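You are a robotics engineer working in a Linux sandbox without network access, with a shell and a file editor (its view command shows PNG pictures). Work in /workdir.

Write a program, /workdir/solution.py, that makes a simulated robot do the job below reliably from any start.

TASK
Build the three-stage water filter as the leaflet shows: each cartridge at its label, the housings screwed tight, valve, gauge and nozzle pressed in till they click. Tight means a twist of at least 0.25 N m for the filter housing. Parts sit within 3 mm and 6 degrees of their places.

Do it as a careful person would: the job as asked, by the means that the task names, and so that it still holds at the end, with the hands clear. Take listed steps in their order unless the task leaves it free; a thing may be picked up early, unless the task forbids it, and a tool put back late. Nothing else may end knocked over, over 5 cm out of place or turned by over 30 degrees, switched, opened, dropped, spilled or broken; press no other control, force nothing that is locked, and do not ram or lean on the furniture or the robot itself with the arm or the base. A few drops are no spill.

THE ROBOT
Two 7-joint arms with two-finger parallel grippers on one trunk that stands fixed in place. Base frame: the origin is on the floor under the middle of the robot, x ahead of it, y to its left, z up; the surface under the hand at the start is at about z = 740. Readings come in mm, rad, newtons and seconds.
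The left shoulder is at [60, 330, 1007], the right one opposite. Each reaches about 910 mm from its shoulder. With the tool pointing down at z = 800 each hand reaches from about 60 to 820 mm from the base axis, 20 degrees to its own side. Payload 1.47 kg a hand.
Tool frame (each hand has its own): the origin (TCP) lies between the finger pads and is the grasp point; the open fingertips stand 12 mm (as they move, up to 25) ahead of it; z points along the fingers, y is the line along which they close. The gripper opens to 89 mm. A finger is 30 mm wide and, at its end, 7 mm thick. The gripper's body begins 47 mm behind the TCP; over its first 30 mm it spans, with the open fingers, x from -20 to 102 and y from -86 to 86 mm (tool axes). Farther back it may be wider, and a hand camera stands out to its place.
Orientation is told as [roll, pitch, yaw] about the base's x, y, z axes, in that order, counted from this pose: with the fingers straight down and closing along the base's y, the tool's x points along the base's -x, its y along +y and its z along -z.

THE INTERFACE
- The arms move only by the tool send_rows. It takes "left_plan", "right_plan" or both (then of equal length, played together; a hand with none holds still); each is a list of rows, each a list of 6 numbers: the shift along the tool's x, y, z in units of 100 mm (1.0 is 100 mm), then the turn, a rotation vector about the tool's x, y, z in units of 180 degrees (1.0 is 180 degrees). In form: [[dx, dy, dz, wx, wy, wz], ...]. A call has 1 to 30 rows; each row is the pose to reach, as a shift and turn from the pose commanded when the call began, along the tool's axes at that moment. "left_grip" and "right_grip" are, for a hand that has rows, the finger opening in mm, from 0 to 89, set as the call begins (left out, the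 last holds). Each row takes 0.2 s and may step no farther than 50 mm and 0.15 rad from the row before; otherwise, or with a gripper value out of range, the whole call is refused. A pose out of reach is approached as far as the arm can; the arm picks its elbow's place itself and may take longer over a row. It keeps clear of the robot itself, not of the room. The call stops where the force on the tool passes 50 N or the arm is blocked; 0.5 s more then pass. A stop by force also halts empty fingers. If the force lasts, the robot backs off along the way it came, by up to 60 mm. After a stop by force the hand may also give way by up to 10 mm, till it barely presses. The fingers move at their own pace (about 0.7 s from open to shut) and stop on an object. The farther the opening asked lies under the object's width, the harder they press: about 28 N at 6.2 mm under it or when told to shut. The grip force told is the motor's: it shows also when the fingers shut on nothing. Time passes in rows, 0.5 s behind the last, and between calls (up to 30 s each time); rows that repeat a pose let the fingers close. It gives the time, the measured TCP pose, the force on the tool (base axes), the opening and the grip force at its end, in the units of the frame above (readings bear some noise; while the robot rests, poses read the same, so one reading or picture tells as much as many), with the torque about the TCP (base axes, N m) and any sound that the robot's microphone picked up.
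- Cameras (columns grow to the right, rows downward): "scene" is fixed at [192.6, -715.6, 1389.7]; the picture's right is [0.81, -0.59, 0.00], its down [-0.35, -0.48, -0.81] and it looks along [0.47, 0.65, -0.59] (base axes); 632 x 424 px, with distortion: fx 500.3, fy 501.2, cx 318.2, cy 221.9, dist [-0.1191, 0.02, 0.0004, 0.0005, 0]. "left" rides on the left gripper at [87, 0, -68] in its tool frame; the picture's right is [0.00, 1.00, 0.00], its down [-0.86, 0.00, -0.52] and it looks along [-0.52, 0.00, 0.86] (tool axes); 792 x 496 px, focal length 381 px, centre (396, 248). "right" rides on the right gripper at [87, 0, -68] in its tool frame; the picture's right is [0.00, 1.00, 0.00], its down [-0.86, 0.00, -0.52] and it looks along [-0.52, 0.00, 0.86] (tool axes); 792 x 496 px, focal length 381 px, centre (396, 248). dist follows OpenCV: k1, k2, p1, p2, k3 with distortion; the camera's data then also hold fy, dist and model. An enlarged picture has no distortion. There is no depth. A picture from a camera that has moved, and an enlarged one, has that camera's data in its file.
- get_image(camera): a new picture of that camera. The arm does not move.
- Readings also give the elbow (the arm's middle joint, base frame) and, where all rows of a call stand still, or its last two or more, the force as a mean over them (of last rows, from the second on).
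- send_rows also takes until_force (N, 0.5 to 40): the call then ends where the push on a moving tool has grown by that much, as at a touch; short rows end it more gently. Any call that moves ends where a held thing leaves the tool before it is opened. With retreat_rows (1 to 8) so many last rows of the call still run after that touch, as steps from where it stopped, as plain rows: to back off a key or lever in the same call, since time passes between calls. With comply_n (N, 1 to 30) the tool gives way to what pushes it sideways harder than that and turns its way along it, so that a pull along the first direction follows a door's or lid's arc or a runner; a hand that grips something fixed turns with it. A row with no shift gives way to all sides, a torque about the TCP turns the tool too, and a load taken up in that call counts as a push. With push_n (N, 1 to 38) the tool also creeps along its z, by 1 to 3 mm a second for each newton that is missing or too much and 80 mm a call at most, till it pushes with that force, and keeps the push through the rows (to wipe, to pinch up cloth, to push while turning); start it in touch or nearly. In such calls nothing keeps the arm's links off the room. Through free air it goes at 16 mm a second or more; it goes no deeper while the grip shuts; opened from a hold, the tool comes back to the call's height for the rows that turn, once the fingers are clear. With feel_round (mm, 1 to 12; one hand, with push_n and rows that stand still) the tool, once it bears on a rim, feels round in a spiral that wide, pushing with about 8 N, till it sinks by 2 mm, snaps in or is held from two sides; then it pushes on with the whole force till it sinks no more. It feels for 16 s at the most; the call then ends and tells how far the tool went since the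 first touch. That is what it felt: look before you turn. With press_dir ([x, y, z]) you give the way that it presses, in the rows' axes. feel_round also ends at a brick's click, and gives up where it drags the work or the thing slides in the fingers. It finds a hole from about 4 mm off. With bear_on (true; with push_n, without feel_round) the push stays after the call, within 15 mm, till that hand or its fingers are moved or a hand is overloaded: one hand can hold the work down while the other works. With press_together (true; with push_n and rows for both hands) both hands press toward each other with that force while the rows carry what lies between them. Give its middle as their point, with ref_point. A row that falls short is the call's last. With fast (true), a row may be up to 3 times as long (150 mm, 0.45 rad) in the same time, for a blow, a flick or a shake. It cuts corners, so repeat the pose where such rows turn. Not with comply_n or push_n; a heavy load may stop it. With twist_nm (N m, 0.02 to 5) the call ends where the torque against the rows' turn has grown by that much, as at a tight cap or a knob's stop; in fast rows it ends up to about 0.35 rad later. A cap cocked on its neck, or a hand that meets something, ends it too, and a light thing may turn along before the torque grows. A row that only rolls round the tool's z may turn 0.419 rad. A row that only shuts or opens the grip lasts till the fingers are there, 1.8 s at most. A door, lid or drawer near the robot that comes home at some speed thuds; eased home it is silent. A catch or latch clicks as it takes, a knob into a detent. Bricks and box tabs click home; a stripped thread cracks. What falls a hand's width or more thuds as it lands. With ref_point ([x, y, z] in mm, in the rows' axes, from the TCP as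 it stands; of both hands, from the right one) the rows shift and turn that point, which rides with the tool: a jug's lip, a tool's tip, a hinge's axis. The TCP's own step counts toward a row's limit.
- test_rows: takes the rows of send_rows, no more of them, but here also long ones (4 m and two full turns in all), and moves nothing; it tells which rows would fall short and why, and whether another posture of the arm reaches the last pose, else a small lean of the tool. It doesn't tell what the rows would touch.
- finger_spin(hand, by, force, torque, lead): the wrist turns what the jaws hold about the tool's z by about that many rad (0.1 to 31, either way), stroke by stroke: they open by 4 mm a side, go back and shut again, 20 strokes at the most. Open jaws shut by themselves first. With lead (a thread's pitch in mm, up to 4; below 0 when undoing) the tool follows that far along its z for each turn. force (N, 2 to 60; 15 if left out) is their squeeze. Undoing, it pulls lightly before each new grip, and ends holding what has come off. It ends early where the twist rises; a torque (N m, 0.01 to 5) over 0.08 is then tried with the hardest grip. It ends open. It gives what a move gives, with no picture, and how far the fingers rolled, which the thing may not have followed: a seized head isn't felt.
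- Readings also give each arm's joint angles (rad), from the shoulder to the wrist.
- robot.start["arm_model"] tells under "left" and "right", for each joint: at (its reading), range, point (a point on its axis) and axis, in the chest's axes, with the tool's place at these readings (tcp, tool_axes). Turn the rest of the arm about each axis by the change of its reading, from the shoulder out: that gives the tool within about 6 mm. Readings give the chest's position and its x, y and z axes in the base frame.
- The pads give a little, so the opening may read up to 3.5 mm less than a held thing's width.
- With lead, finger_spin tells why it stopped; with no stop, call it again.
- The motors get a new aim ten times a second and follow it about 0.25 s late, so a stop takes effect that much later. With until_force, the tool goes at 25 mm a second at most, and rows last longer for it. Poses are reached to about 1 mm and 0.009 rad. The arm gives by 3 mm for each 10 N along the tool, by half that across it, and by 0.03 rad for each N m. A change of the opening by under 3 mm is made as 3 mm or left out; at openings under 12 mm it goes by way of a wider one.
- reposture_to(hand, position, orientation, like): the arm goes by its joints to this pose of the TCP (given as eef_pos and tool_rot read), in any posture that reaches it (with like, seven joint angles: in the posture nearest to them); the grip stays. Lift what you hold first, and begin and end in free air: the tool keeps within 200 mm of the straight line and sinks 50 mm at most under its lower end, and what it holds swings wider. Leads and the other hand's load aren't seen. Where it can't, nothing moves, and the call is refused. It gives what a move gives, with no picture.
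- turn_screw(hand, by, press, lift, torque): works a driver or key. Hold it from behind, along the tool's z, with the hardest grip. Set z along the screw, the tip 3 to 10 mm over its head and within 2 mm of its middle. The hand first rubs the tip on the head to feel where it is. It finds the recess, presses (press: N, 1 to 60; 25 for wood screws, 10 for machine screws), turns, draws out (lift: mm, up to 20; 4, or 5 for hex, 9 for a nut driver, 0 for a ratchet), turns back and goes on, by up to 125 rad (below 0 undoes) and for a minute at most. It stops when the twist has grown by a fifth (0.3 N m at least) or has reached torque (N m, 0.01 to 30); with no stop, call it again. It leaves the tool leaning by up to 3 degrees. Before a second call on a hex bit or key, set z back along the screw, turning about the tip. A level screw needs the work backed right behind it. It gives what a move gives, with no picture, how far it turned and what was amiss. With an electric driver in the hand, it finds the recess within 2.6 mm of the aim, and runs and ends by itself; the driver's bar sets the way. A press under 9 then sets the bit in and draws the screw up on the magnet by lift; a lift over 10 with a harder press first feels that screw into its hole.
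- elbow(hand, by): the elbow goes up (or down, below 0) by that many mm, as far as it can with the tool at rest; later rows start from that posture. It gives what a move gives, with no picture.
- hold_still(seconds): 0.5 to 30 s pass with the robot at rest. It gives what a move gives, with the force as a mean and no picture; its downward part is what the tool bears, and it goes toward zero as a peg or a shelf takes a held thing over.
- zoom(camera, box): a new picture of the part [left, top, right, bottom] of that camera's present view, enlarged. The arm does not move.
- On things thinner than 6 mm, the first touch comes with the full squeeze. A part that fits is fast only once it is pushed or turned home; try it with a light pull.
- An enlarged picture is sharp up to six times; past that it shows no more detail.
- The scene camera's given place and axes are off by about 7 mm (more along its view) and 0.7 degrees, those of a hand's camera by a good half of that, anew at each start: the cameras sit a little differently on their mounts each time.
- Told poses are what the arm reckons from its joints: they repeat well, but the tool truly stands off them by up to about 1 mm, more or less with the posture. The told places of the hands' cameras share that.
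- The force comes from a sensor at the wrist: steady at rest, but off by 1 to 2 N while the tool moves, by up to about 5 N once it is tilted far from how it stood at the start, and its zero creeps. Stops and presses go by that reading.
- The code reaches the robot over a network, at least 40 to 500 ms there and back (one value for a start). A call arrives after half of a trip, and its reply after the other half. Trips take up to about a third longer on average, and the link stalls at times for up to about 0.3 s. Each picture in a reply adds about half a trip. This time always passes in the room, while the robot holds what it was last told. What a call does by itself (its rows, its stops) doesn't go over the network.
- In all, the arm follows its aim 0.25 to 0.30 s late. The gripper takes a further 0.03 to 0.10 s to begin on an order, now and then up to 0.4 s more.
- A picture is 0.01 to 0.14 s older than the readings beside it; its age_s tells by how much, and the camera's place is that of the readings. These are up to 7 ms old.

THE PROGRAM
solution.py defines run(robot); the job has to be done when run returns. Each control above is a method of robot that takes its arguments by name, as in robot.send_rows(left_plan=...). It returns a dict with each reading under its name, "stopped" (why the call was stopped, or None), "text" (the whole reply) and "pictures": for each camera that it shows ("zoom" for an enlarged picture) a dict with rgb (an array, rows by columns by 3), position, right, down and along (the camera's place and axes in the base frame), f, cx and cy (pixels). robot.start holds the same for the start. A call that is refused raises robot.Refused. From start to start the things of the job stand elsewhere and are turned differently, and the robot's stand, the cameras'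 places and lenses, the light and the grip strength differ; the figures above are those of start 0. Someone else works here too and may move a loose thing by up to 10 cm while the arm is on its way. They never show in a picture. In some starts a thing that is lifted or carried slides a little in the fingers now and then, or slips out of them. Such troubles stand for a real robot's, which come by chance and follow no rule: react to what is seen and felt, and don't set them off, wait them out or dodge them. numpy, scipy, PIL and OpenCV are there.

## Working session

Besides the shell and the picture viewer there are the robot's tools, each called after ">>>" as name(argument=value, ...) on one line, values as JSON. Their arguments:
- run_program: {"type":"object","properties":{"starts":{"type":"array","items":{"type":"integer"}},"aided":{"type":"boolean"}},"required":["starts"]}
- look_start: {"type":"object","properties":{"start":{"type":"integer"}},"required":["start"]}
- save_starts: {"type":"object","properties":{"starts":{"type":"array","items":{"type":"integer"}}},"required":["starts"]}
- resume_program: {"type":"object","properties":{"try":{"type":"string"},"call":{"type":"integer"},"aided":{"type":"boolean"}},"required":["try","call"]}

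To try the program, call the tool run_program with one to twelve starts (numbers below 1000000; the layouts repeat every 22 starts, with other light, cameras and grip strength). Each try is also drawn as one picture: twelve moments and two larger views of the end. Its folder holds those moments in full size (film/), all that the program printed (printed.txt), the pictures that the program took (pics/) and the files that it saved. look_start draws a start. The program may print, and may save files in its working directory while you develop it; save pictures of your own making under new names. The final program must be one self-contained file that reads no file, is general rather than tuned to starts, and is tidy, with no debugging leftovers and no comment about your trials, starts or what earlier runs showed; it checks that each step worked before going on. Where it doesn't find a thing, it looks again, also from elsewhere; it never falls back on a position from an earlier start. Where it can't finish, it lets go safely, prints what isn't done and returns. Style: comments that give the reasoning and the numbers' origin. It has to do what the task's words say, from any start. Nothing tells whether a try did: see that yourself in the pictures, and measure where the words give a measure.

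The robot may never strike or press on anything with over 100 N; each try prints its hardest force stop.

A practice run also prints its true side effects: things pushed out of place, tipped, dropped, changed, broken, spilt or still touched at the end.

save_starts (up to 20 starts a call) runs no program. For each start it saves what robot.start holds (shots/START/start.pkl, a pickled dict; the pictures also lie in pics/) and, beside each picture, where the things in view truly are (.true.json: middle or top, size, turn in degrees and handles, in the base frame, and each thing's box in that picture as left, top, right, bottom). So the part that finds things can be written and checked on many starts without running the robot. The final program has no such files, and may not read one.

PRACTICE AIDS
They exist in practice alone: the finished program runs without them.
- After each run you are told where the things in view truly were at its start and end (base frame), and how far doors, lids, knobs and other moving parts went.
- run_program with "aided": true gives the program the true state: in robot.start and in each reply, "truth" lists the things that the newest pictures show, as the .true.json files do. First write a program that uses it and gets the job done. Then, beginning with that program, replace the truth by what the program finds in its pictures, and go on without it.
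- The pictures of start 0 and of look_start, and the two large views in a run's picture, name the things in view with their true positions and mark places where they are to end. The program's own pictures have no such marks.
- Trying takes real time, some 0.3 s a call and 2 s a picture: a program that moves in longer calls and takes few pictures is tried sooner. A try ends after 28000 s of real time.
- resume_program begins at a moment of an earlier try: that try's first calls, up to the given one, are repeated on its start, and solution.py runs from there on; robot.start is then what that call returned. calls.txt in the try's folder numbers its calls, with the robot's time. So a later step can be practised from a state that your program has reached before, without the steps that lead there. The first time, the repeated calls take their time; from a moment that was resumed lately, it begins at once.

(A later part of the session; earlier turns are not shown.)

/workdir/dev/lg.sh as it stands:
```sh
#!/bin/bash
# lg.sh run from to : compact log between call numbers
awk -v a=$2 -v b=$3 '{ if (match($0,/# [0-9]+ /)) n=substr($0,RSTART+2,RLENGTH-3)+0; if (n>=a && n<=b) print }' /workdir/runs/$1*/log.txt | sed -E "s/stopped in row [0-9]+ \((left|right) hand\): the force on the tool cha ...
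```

```bash
cd /workdir && dev/lg.sh 042_start1 30 215
```

```text
> take_stock
< take_stock missing []
== 0 seal ring call 89 t 137 cpu 48
> take seal ring
 > come_to seal ring
 # 90 168s L send 1 {g: 20.0} [619.8 166.9 932.7] F [0. 0. 0.1] w 19.5 
 # 92 173s L send 2 [ 525.8 -195.5 861.1] F [-0.5 -0.2 0.4] w 19.5 
 # 93 picture 32 left come_to
 < come_to left lean 8/8 cost 2.7 w 6 s 0 o 20 back 0/0 err [1. 0.5 0. ] tilt 0/0 yaw 0/-88.0
 > cock seal ring
 # 94 175s L send 1 {g: 66.0} [ 525.5 -195.5 861.1] F [-0.3 -0.3 0. ] w 66.4 
 # 95 176s L send 1 [ 526.9 -219.8 860.3] F [-0.1 0. 0. ] w 66.4 
 # 96 182s L send 30 {u: 5} [ 527.3 -219.9 785.9] F [-0.1 -0.1 0. ] w 66.4 
 # 97 184s L send 5 {u: 5} [ 527.3 -219.7 773.6] F [-0.2 0. 0.2] w 66.4 
 # 98 185s L send 1 [ 526.8 -220.6 774. ] F [-0.3 -0.1 0. ] w 66.4 
 # 99 186s L send 2 [ 526.5 -227.1 774.4] F [-0.3 -0.2 0.3] w 66.4 
 # 100 188s L send 6 [ 527. -233.1 783.6] F [ 0. -0.2 0. ] w 66.4 
 # 101 190s L send 6 [ 526.8 -233.3 852.7] F [-0.3 0.1 -0.2] w 66.4 
 # 102 picture 33 left cock
 < cock off [-0.1 -2.7 -0.1] err [ 0.9 0.8 -0.1] tilt 5/5 yaw 0/-90.0
 > come_to seal ring
 # 103 192s L send 1 {g: 20.0} [ 526.9 -233.4 853.1] F [-0.2 0.1 0.1] w 20.0 
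 # 105 196s L send 2 [ 537.2 -207.2 862.1] F [-0.5 -0.2 0.8] w 20.0 
 # 106 picture 34 left come_to
 gone? seal ring False moved 1.8 err [ 1.2 -0. 0. ] tilt 0/0 yaw 0/-88.0
 < come_to left lean 16/16 cost 3.0 w 6 s 0 o 20 back 0/0 err [ 1.1 0.8 -0.1] tilt 5/5 yaw 0/-90.0
 # 107 203s L send 28 {u: 5} [ 537.9 -207. 791.8] F [-0.8 -0.1 0.4] w 20.0 
 # 108 205s L send 12 {u: 2} [ 538.1 -207. 789.7] F [-0.6 -0.1 0.8] w 20.0 TOUCH
 # 109 206s L send 8 {u: 2} [ 538.1 -207.1 789.7] F [-0.6 -0.1 1.1] w 20.0 TOUCH
 # 110 207s L send 1 [ 538.1 -207.1 789.7] F [-0.6 0. 0.8] w 20.0 
 # 111 209s L send 1 {g: 0.0} [ 538.3 -207.1 790. ] F [-0.1 -0.1 0.9] Tz 0.05 w 4.0 
Trying again, as the fingers did not close on the seal ring.
> recover
 # 112 210s L send 1 {g: 18.0} [ 538.2 -207.1 789.9] F [-0.7 -0.2 0.2] w 17.9 
 # 113 212s L send 5 [ 537.8 -207.5 895.7] F [-0.5 -0.2 0.4] w 17.9 
 > take_stock
 gone? seal holder False moved 2.8 err [1. 1.4 0.5] tilt 0/0 yaw -177/-87.0
 gone? seal ring False moved 2.2 err [1.2 1.7 0. ] tilt 0/0 yaw -0/-87.0
 gone? seal ring False moved 2.4 err [1.2 1.5 0. ] tilt 0/0 yaw 0/-87.0
 gone? pressure gauge False moved 1.7 err [2.9 1.5 0. ] tilt 0/0 yaw 0/-7.0
 < take_stock missing []
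> take seal ring
 > come_to seal ring
 # 125 237s R send 1 {g: 20.0} [ 524.8 -127.7 980.2] F [ 0.1 -0.1 -0.1] w 19.5 
 # 127 240s R send 2 [ 706.7 -239.9 862.4] F [ 0.1 -0.1 0.1] w 19.5 
 # 128 picture 39 right come_to
 gone? pressure gauge False moved 2.5 err [0.6 2.2 0. ] tilt 0/0 yaw 0/-7.0
 < come_to right lean 16/16 cost 3.0 w 6 s 0 o 20 back 0/0 err [0.3 1.1 0. ] tilt 0/0 yaw -0/-87.0
 > cock seal ring
 # 129 242s R send 1 {g: 66.0} [ 706.7 -239.9 862.1] F [ 0.2 -0.1 -0.3] w 65.9 
 # 130 243s R send 1 [ 706.9 -216.6 862.6] F [ 0.2 -0.5 -0.2] w 65.9 
 # 131 250s R send 30 {u: 5} [ 706.7 -216.3 787.3] F [ 0.2 -0.2 -0.2] w 65.9 
 # 132 252s R send 5 {u: 5} [ 706.6 -216.3 774.5] F [ 0.1 -0.2 -0.1] w 65.9 
 # 133 253s R send 2 [ 706.1 -211. 775.7] F [-0.1 -0.3 -0.3] w 65.9 
 # 134 254s R send 6 [ 706. -203.6 785. ] F [ 0.1 -0.2 -0.2] w 65.9 
 # 135 256s R send 6 [ 706.3 -203.8 854.8] F [ 0.2 -0.2 0.1] w 65.9 
 # 136 picture 40 right cock
 gone? seal holder False moved 2.0 err [0.6 1.3 0.5] tilt 0/0 yaw -175/-86.0
 < cock off [ 0.3 4.4 -0.7] err [ 0.6 1.9 -0.7] tilt 6/7 yaw 0/-88.0
 > come_to seal ring
 # 137 258s R send 1 {g: 20.0} [ 706.3 -203.9 854.5] F [ 0.2 0. -0.2] w 19.5 
 # 138 259s R send 2 [ 702.9 -231.6 861.9] F [ 0.2 0.1 -0.1] w 19.5 
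 # 139 picture 41 right come_to
 gone? seal ring False moved 2.1 err [1.5 1.5 0. ] tilt 0/0 yaw 0/-86.0
 gone? pressure gauge False moved 1.6 err [0.6 0.6 0. ] tilt 0/0 yaw 0/-7.0
 < come_to right lean 16/16 cost 3.0 w 6 s 0 o 20 back 0/0 err [ 0.7 1.6 -0.7] tilt 6/7 yaw 0/-88.0
 # 140 266s R send 28 {u: 5} [ 703.1 -232.5 791.5] F [ 0.3 -0.3 -0.3] w 19.5 
 # 141 269s R send 12 {u: 2} [ 703.5 -232. 789.5] F [ 0.2 -0.1 0.2] w 19.5 TOUCH
 # 142 270s R send 8 {u: 2} [ 703.5 -232. 789.5] F [ 0.2 -0.1 0.3] w 19.5 TOUCH
 # 143 271s R send 1 [ 703.5 -232. 789.5] F [ 0. -0.3 0.2] w 19.5 
 # 144 272s R send 1 {g: 0.0} [ 703.7 -232.3 790.7] F [ 0.8 -0.8 1.8] w 4.8 
 # 145 275s R send 10 {u: 14} [ 703.1 -232. 820.1] F [ 0.3 0. -0.2] w 4.5 
> insert seal ring
 # 146 277s R send 4 [ 702.8 -231.5 909.8] F [ 0.1 -0.1 -0.1] w 4.5 
 # 148 281s R send 3 [653.2 139.1 848.3] F [-0.1 -0.2 -0.1] w 4.5 
 # 149 picture 42 right aim
 > measure_load
 < measure_load [638.4 159. 816. ] share 0.79 err [ 0.3 1.3 -0. ] tilt 9/9 yaw 29/-52.0
 > mouth seal ring
 < mouth [-0. 0.2 43.8]
 # 150 283s R send 1 [656.1 138.2 827.2] F [ 0. -0.2 -0.2] w 4.5 
 # 151 picture 43 right aim
 > measure_load
 < measure_load [640.5 158.8 795. ] share 0.82 err [ 0.4 1.1 -1. ] tilt 9/9 yaw 29/-52.0
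 > mouth seal ring
 < mouth [ 0.4 0.2 44.5]
 # 152 284s R send 1 [657.1 137.9 826.9] F [ 0.3 -0.1 -0.3] w 4.5 
 # 153 289s R send 22 {u: 2} [656.8 138.1 812. ] F [0.2 0. 0.1] w 4.5 TOUCH
 # 154 291s R send 4 {u: 2} [656.8 138. 812. ] F [0.3 0.1 0.3] w 4.5 TOUCH
 # 155 292s R send 1 [656.8 138.1 812. ] F [ 0.2 -0.1 0.2] w 4.5 
 # 156 293s R send 1 {g: 20.0} [657. 137.9 812.5] F [ 0.6 -0.6 0.8] w 20.0 
 # 157 295s R send 7 [656.9 138.3 882.4] F [ 0.1 -0.3 -0.5] w 20.0 
 # 158 picture 44 right insert
 > see_in_place seal ring seal ring
 < see_in_place merit 0.80 err [1. 1.7 0. ] tilt 0/0 yaw -90/-53.0
== 1 seal ring call 158 t 295 cpu 62
> take seal ring
 > come_to seal ring
 # 159 297s R send 1 {g: 20.0} [656.8 138.1 882.2] F [ 0. -0.2 -0.2] w 20.0 
 # 160 298s R send 1 [656.9 138.2 897.8] F [ 0.2 -0.4 -0.1] w 20.0 
 # 162 301s R send 2 [ 611.6 -195.7 858.9] F [0. 0. 0.1] w 20.0 
 # 163 picture 45 right come_to
 gone? seal holder False moved 2.8 err [1. 1.4 0.5] tilt 0/0 yaw -175/-85.0
 gone? seal ring False moved 2.9 err [0.9 0.8 0. ] tilt 0/0 yaw 0/-85.0
 < come_to right lean 0/0 cost 0.9 w 6 s 0 o 20 back 0/0 err [0.9 0.8 0. ] tilt 0/0 yaw 0/-85.0
 > cock seal ring
 # 164 303s R send 1 {g: 66.0} [ 611.6 -195.8 859.2] F [ 0.1 0. -0.2] w 65.6 
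 # 165 304s R send 1 [ 610. -219.1 858.9] F [ 0.3 -0.2 -0.1] w 65.6 
 # 166 311s R send 30 {u: 5} [ 610.3 -218.5 784.1] F [ 0.4 -0.1 -0.2] w 65.6 
 # 167 312s R send 5 {u: 5} [ 610.2 -218.4 771.7] F [0.2 0.1 0. ] w 65.6 
 # 168 313s R send 2 [ 610.2 -224.7 771.8] F [0.2 0.1 0. ] w 65.6 
 # 169 315s R send 6 [ 611. -231.1 781.2] F [ 0.2 0. -0.1] w 65.6 
 # 170 317s R send 6 [ 610.3 -231.1 851. ] F [ 0.2 0. -0.2] w 65.6 
 # 171 picture 46 right cock
 gone? seal holder False moved 2.5 err [0.9 0.9 0.5] tilt 0/0 yaw -175/-85.0
 < cock off [-0.1 -4.2 -0.7] err [ 0.9 1.7 -0.7] tilt 6/7 yaw 0/-87.0
 > come_to seal ring
 # 172 319s R send 1 {g: 20.0} [ 610.7 -231.1 851.2] F [ 0.2 0. -0.1] w 20.0 
 # 173 320s R send 2 [ 610.2 -201.7 859.5] F [ 0.4 -0.1 0.1] w 20.0 
 # 174 picture 47 right come_to
 < come_to right lean 0/0 cost 0.9 w 6 s 0 o 20 back 0/0 err [ 0.9 1.6 -0.7] tilt 6/7 yaw -0/-87.0
 # 175 327s R send 28 {u: 5} [ 610.2 -201.7 789.7] F [ 0.3 0. -0.1] w 20.0 
 # 176 329s R send 12 {u: 2} [ 610.5 -201.6 786.3] F [ 0.1 -0.1 0.3] w 20.0 TOUCH
 # 177 331s R send 7 {u: 2} [ 610.5 -201.6 786.3] F [ 0.1 -0.1 0.5] w 20.0 TOUCH
 # 178 332s R send 1 [ 610.5 -201.6 786.3] F [ 0.1 -0.1 0.4] w 20.0 
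 # 179 333s R send 1 {g: 0.0} [ 610.5 -201.5 786.3] F [ 0.2 0. -0.1] w 9.9 
 # 180 335s R send 10 {u: 14} [ 610.1 -201.7 817.1] F [ 0.2 0. -0.3] w 9.9 
> insert seal ring
 # 181 337s R send 4 [ 610.3 -201.7 906.7] F [ 0.3 0.1 -0.5] w 9.9 
 # 183 341s R send 3 [620.2 59.3 845.1] F [0.4 0.1 0.1] w 9.9 
 # 184 picture 48 right aim
 > measure_load
 < measure_load [641.1 70.4 816.9] share 0.79 err [ 1.3 0.5 -1.1] tilt 6/5 yaw 120/34.0
 > mouth seal ring
 < mouth [-0. -0.1 43.5]
 # 185 342s R send 1 [619.9 59.2 824.4] F [ 0.4 -0.2 -0.3] w 9.9 
 # 186 picture 49 right aim
 > measure_load
 < measure_load [641. 70.6 796.4] share 0.80 err [ 1.1 0.7 -0.6] tilt 5/5 yaw 120/34.0
 > mouth seal ring
 < mouth [-0.1 -0.2 43.7]
 # 187 344s R send 1 [619.9 59.3 822.4] F [0.2 0. 0. ] w 9.9 
 # 188 349s R send 22 {u: 2} [619.6 59.2 809.1] F [0.2 0. 0.2] w 9.9 TOUCH
 # 189 350s R send 5 {u: 2} [619.6 59.1 809.1] F [-0.1 -0.1 0.3] w 9.9 TOUCH
 # 190 351s R send 1 [619.7 59.2 809.1] F [-0.1 0. 0.2] w 9.9 
 # 191 352s R send 1 {g: 20.0} [619.7 59.3 809.3] F [0. 0.1 0.2] w 20.0 
 # 192 354s R send 7 [619.5 59. 879.2] F [ 0.1 0.3 -0.4] w 20.0 
 # 193 picture 50 right insert
 > see_in_place seal ring seal ring
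 < see_in_place merit 0.76 err [0.9 1.7 0. ] tilt 0/0 yaw -90/40.0
== 2 seal ring call 193 t 354 cpu 65
> take seal ring
 > come_to seal ring
 # 194 356s R send 1 {g: 20.0} [619.6 59.1 879.5] F [ 0. 0.1 -0.2] w 20.0 
 # 195 357s R send 1 [619.5 59.1 894.2] F [ 0. -0.1 0.2] w 20.0 
 # 198 362s R send 2 [ 523.8 -250.1 859.9] F [ 0.2 -0.2 0.1] w 20.0 
 # 199 picture 51 right come_to
 gone? seal holder False moved 2.2 err [1.5 1.4 0.5] tilt 0/0 yaw -175/-85.0
 gone? seal ring False moved 1.7 err [1.5 1.3 0. ] tilt 0/0 yaw 0/-97.0
 < come_to right lean 0/0 cost 0.8 w 6 s 0 o 20 back 0/0 err [1.5 1.3 0. ] tilt 0/0 yaw 0/-97.0
 > cock seal ring
 # 200 364s R send 1 {g: 66.0} [ 523.5 -250.1 858.7] F [ 0.2 -0.1 0. ] w 65.9 
 # 201 365s R send 1 [ 521.9 -227.6 859.3] F [ 0.1 0.1 -0.1] w 65.9 
 # 202 372s R send 30 {u: 5} [ 522. -227.3 784.3] F [ 0.1 -0.1 0. ] w 65.9 
 # 203 374s R send 5 {u: 5} [ 521.6 -227.3 771.4] F [ 0.2 -0.1 -0.1] w 65.9 
 # 204 375s R send 2 [ 521.1 -221.7 771.5] F [ 0. -0.2 -0.3] w 65.9 
 # 205 376s R send 6 [ 520.9 -215.3 781.4] F [ 0.2 -0.2 -0.1] w 65.9 
 # 206 378s R send 6 [ 520.8 -215.1 851.2] F [ 0.2 -0.1 -0.2] w 65.9 
 # 207 picture 52 right cock
 gone? seal holder False moved 3.4 err [0.9 1.8 0.5] tilt 0/0 yaw -176/-86.0
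 < cock off [-0.4 1.6 -1.1] err [ 0.7 1.4 -0.1] tilt 1/0 yaw -0/-100.0
 > come_to seal ring
 # 208 380s R send 1 {g: 20.0} [ 520.9 -215. 851. ] F [ 0.4 0. -0.1] w 20.0 
 # 209 381s R send 2 [ 521.8 -243.8 859.2] F [ 0.3 0.3 -0.2] w 20.0 
 # 210 picture 53 right come_to
 < come_to right lean 0/0 cost 0.8 w 6 s 0 o 20 back 0/0 err [ 0.6 1.3 -0.1] tilt 1/0 yaw 0/-100.0
 > cock seal ring
 # 211 383s R send 1 {g: 66.0} [ 522.3 -243.9 859.3] F [0.2 0. 0. ] w 65.9 
 # 212 384s R send 1 [ 520.6 -222.5 858.9] F [-0.1 -0.2 0. ] w 65.9 
 # 213 391s R send 30 {u: 5} [ 521.5 -222.1 783.7] F [ 0.3 -0.1 0.2] w 65.9 
 # 214 392s R send 5 {u: 5} [ 520.6 -222. 771.4] F [ 0. -0.2 0.1] w 65.9 
 # 215 394s R send 2 [ 519.9 -216.2 771.6] F [ 0.2 -0.2 0. ] w 65.9 
```

```bash
cd /workdir && ls; ls dev; ls runs | head -60; ls -la runs/00[2-9]_start0 | head -60
```

```text
data
dev
pics
runs
shots
solution.py
src
start0
v
ba.py
build.py
e1.py
e2.py
e3.py
e4.py
e5.py
e6.py
e7.py
kin0.py
lg.sh
lib.py
lib0.py
p0.pkl
p1.pkl
pv.py
ringlib.py
sheet.py
shim.py
show.py
t1.py
t10.py
t11.py
t12.py
t13.py
t14.py
t15.py
t16.py
t17.py
t18.py
t19.py
t2.py
t20.py
t21.py
t22.py
t23.py
t24.py
t3.py
t4.py
t5.py
t6.py
t7.py
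t8.py
t9.py
tab.py
x1.py
x2.py
xlib.py
003_start3
004_start0
005_start0
006_start0
007_start0
008_start0
009_start0
010_start0
011_start0
012_start0
013_start0
014_start0
014_start22
014_start44
015_start0
015_start22
016_start0
017_start0
018_start44
019_start0
020_start0
020_start44
021_start0
021_start66
022_start0
022_start66
023_start44
024_start44
025_start44
026_start44
027_start44
028_start44
029_start5
029_start8
030_start0
030_start1
030_start10
030_start11
030_start2
030_start3
030_start4
030_start6
030_start7
030_start9
031_start12
031_start13
031_start14
031_start15
031_start16
031_start17
031_start18
031_start19
031_start20
031_start21
032_start0
033_start0
034_start0
035_start0
036_start0
037_start0
runs/004_start0:
total 976
drwxr-xr-x  4 agent agent   4096 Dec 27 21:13 .
drwxr-xr-x 71 agent agent   4096 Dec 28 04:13 ..
-rw-r--r--  1 agent agent    101 Jan  1  1970 calls.txt
drwxr-xr-x  2 agent agent   4096 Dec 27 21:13 film
-rw-r--r--  1 agent agent 968544 Jan  1  1970 film.png
drwxr-xr-x  2 agent agent   4096 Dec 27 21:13 pics
-rw-r--r--  1 agent agent   1837 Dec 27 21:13 printed.txt
-rw-r--r--  1 agent agent   1828 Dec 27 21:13 solution.py

runs/005_start0:
total 948
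drwxr-xr-x  4 agent agent   4096 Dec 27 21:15 .
drwxr-xr-x 71 agent agent   4096 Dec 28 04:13 ..
-rw-r--r--  1 agent agent     57 Jan  1  1970 calls.txt
drwxr-xr-x  2 agent agent   4096 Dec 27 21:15 film
-rw-r--r--  1 agent agent 937110 Jan  1  1970 film.png
drwxr-xr-x  2 agent agent   4096 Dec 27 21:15 pics
-rw-r--r--  1 agent agent    811 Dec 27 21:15 printed.txt
-rw-r--r--  1 agent agent   5657 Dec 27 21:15 solution.py

runs/006_start0:
total 37184
drwxr-xr-x  4 agent agent     4096 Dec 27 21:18 .
drwxr-xr-x 71 agent agent     4096 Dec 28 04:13 ..
-rw-r--r--  1 agent agent     1611 Jan  1  1970 calls.txt
drwxr-xr-x  2 agent agent     4096 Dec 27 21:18 film
-rw-r--r--  1 agent agent  1487680 Jan  1  1970 film.png
-rw-r--r--  1 agent agent 36549121 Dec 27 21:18 log.pkl
drwxr-xr-x  2 agent agent     4096 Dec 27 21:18 pics
-rw-r--r--  1 agent agent     3217 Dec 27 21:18 printed.txt
-rw-r--r--  1 agent agent     5885 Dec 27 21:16 solution.py

runs/007_start0:
total 12936
drwxr-xr-x  4 agent agent     4096 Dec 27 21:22 .
drwxr-xr-x 71 agent agent     4096 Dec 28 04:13 ..
-rw-r--r--  1 agent agent      675 Jan  1  1970 calls.txt
drwxr-xr-x  2 agent agent     4096 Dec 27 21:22 film
-rw-r--r--  1 agent agent  1413030 Jan  1  1970 film.png
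-rw-r--r--  1 agent agent 11795699 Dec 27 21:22 log.pkl
drwxr-xr-x  2 agent agent     4096 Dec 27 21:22 pics
-rw-r--r--  1 agent agent     4813 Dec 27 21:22 printed.txt
-rw-r--r--  1 agent agent     5512 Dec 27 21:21 solution.py

runs/008_start0:
total 14240
drwxr-xr-x  4 agent agent     4096 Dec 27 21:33 .
drwxr-xr-x 71 agent agent     4096 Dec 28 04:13 ..
-rw-r--r--  1 agent agent      840 Jan  1  1970 calls.txt
drwxr-xr-x  2 agent agent     4096 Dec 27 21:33 film
-rw-r--r--  1 agent agent  1524426 Jan  1  1970 film.png
-rw-r--r--  1 agent agent 13005304 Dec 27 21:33 log.pkl
drwxr-xr-x  2 agent agent     4096 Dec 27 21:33 pics
-rw-r--r--  1 agent agent     3316 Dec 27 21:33 printed.txt
-rw-r--r--  1 agent agent    17028 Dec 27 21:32 solution.py

runs/009_start0:
total 35088
```

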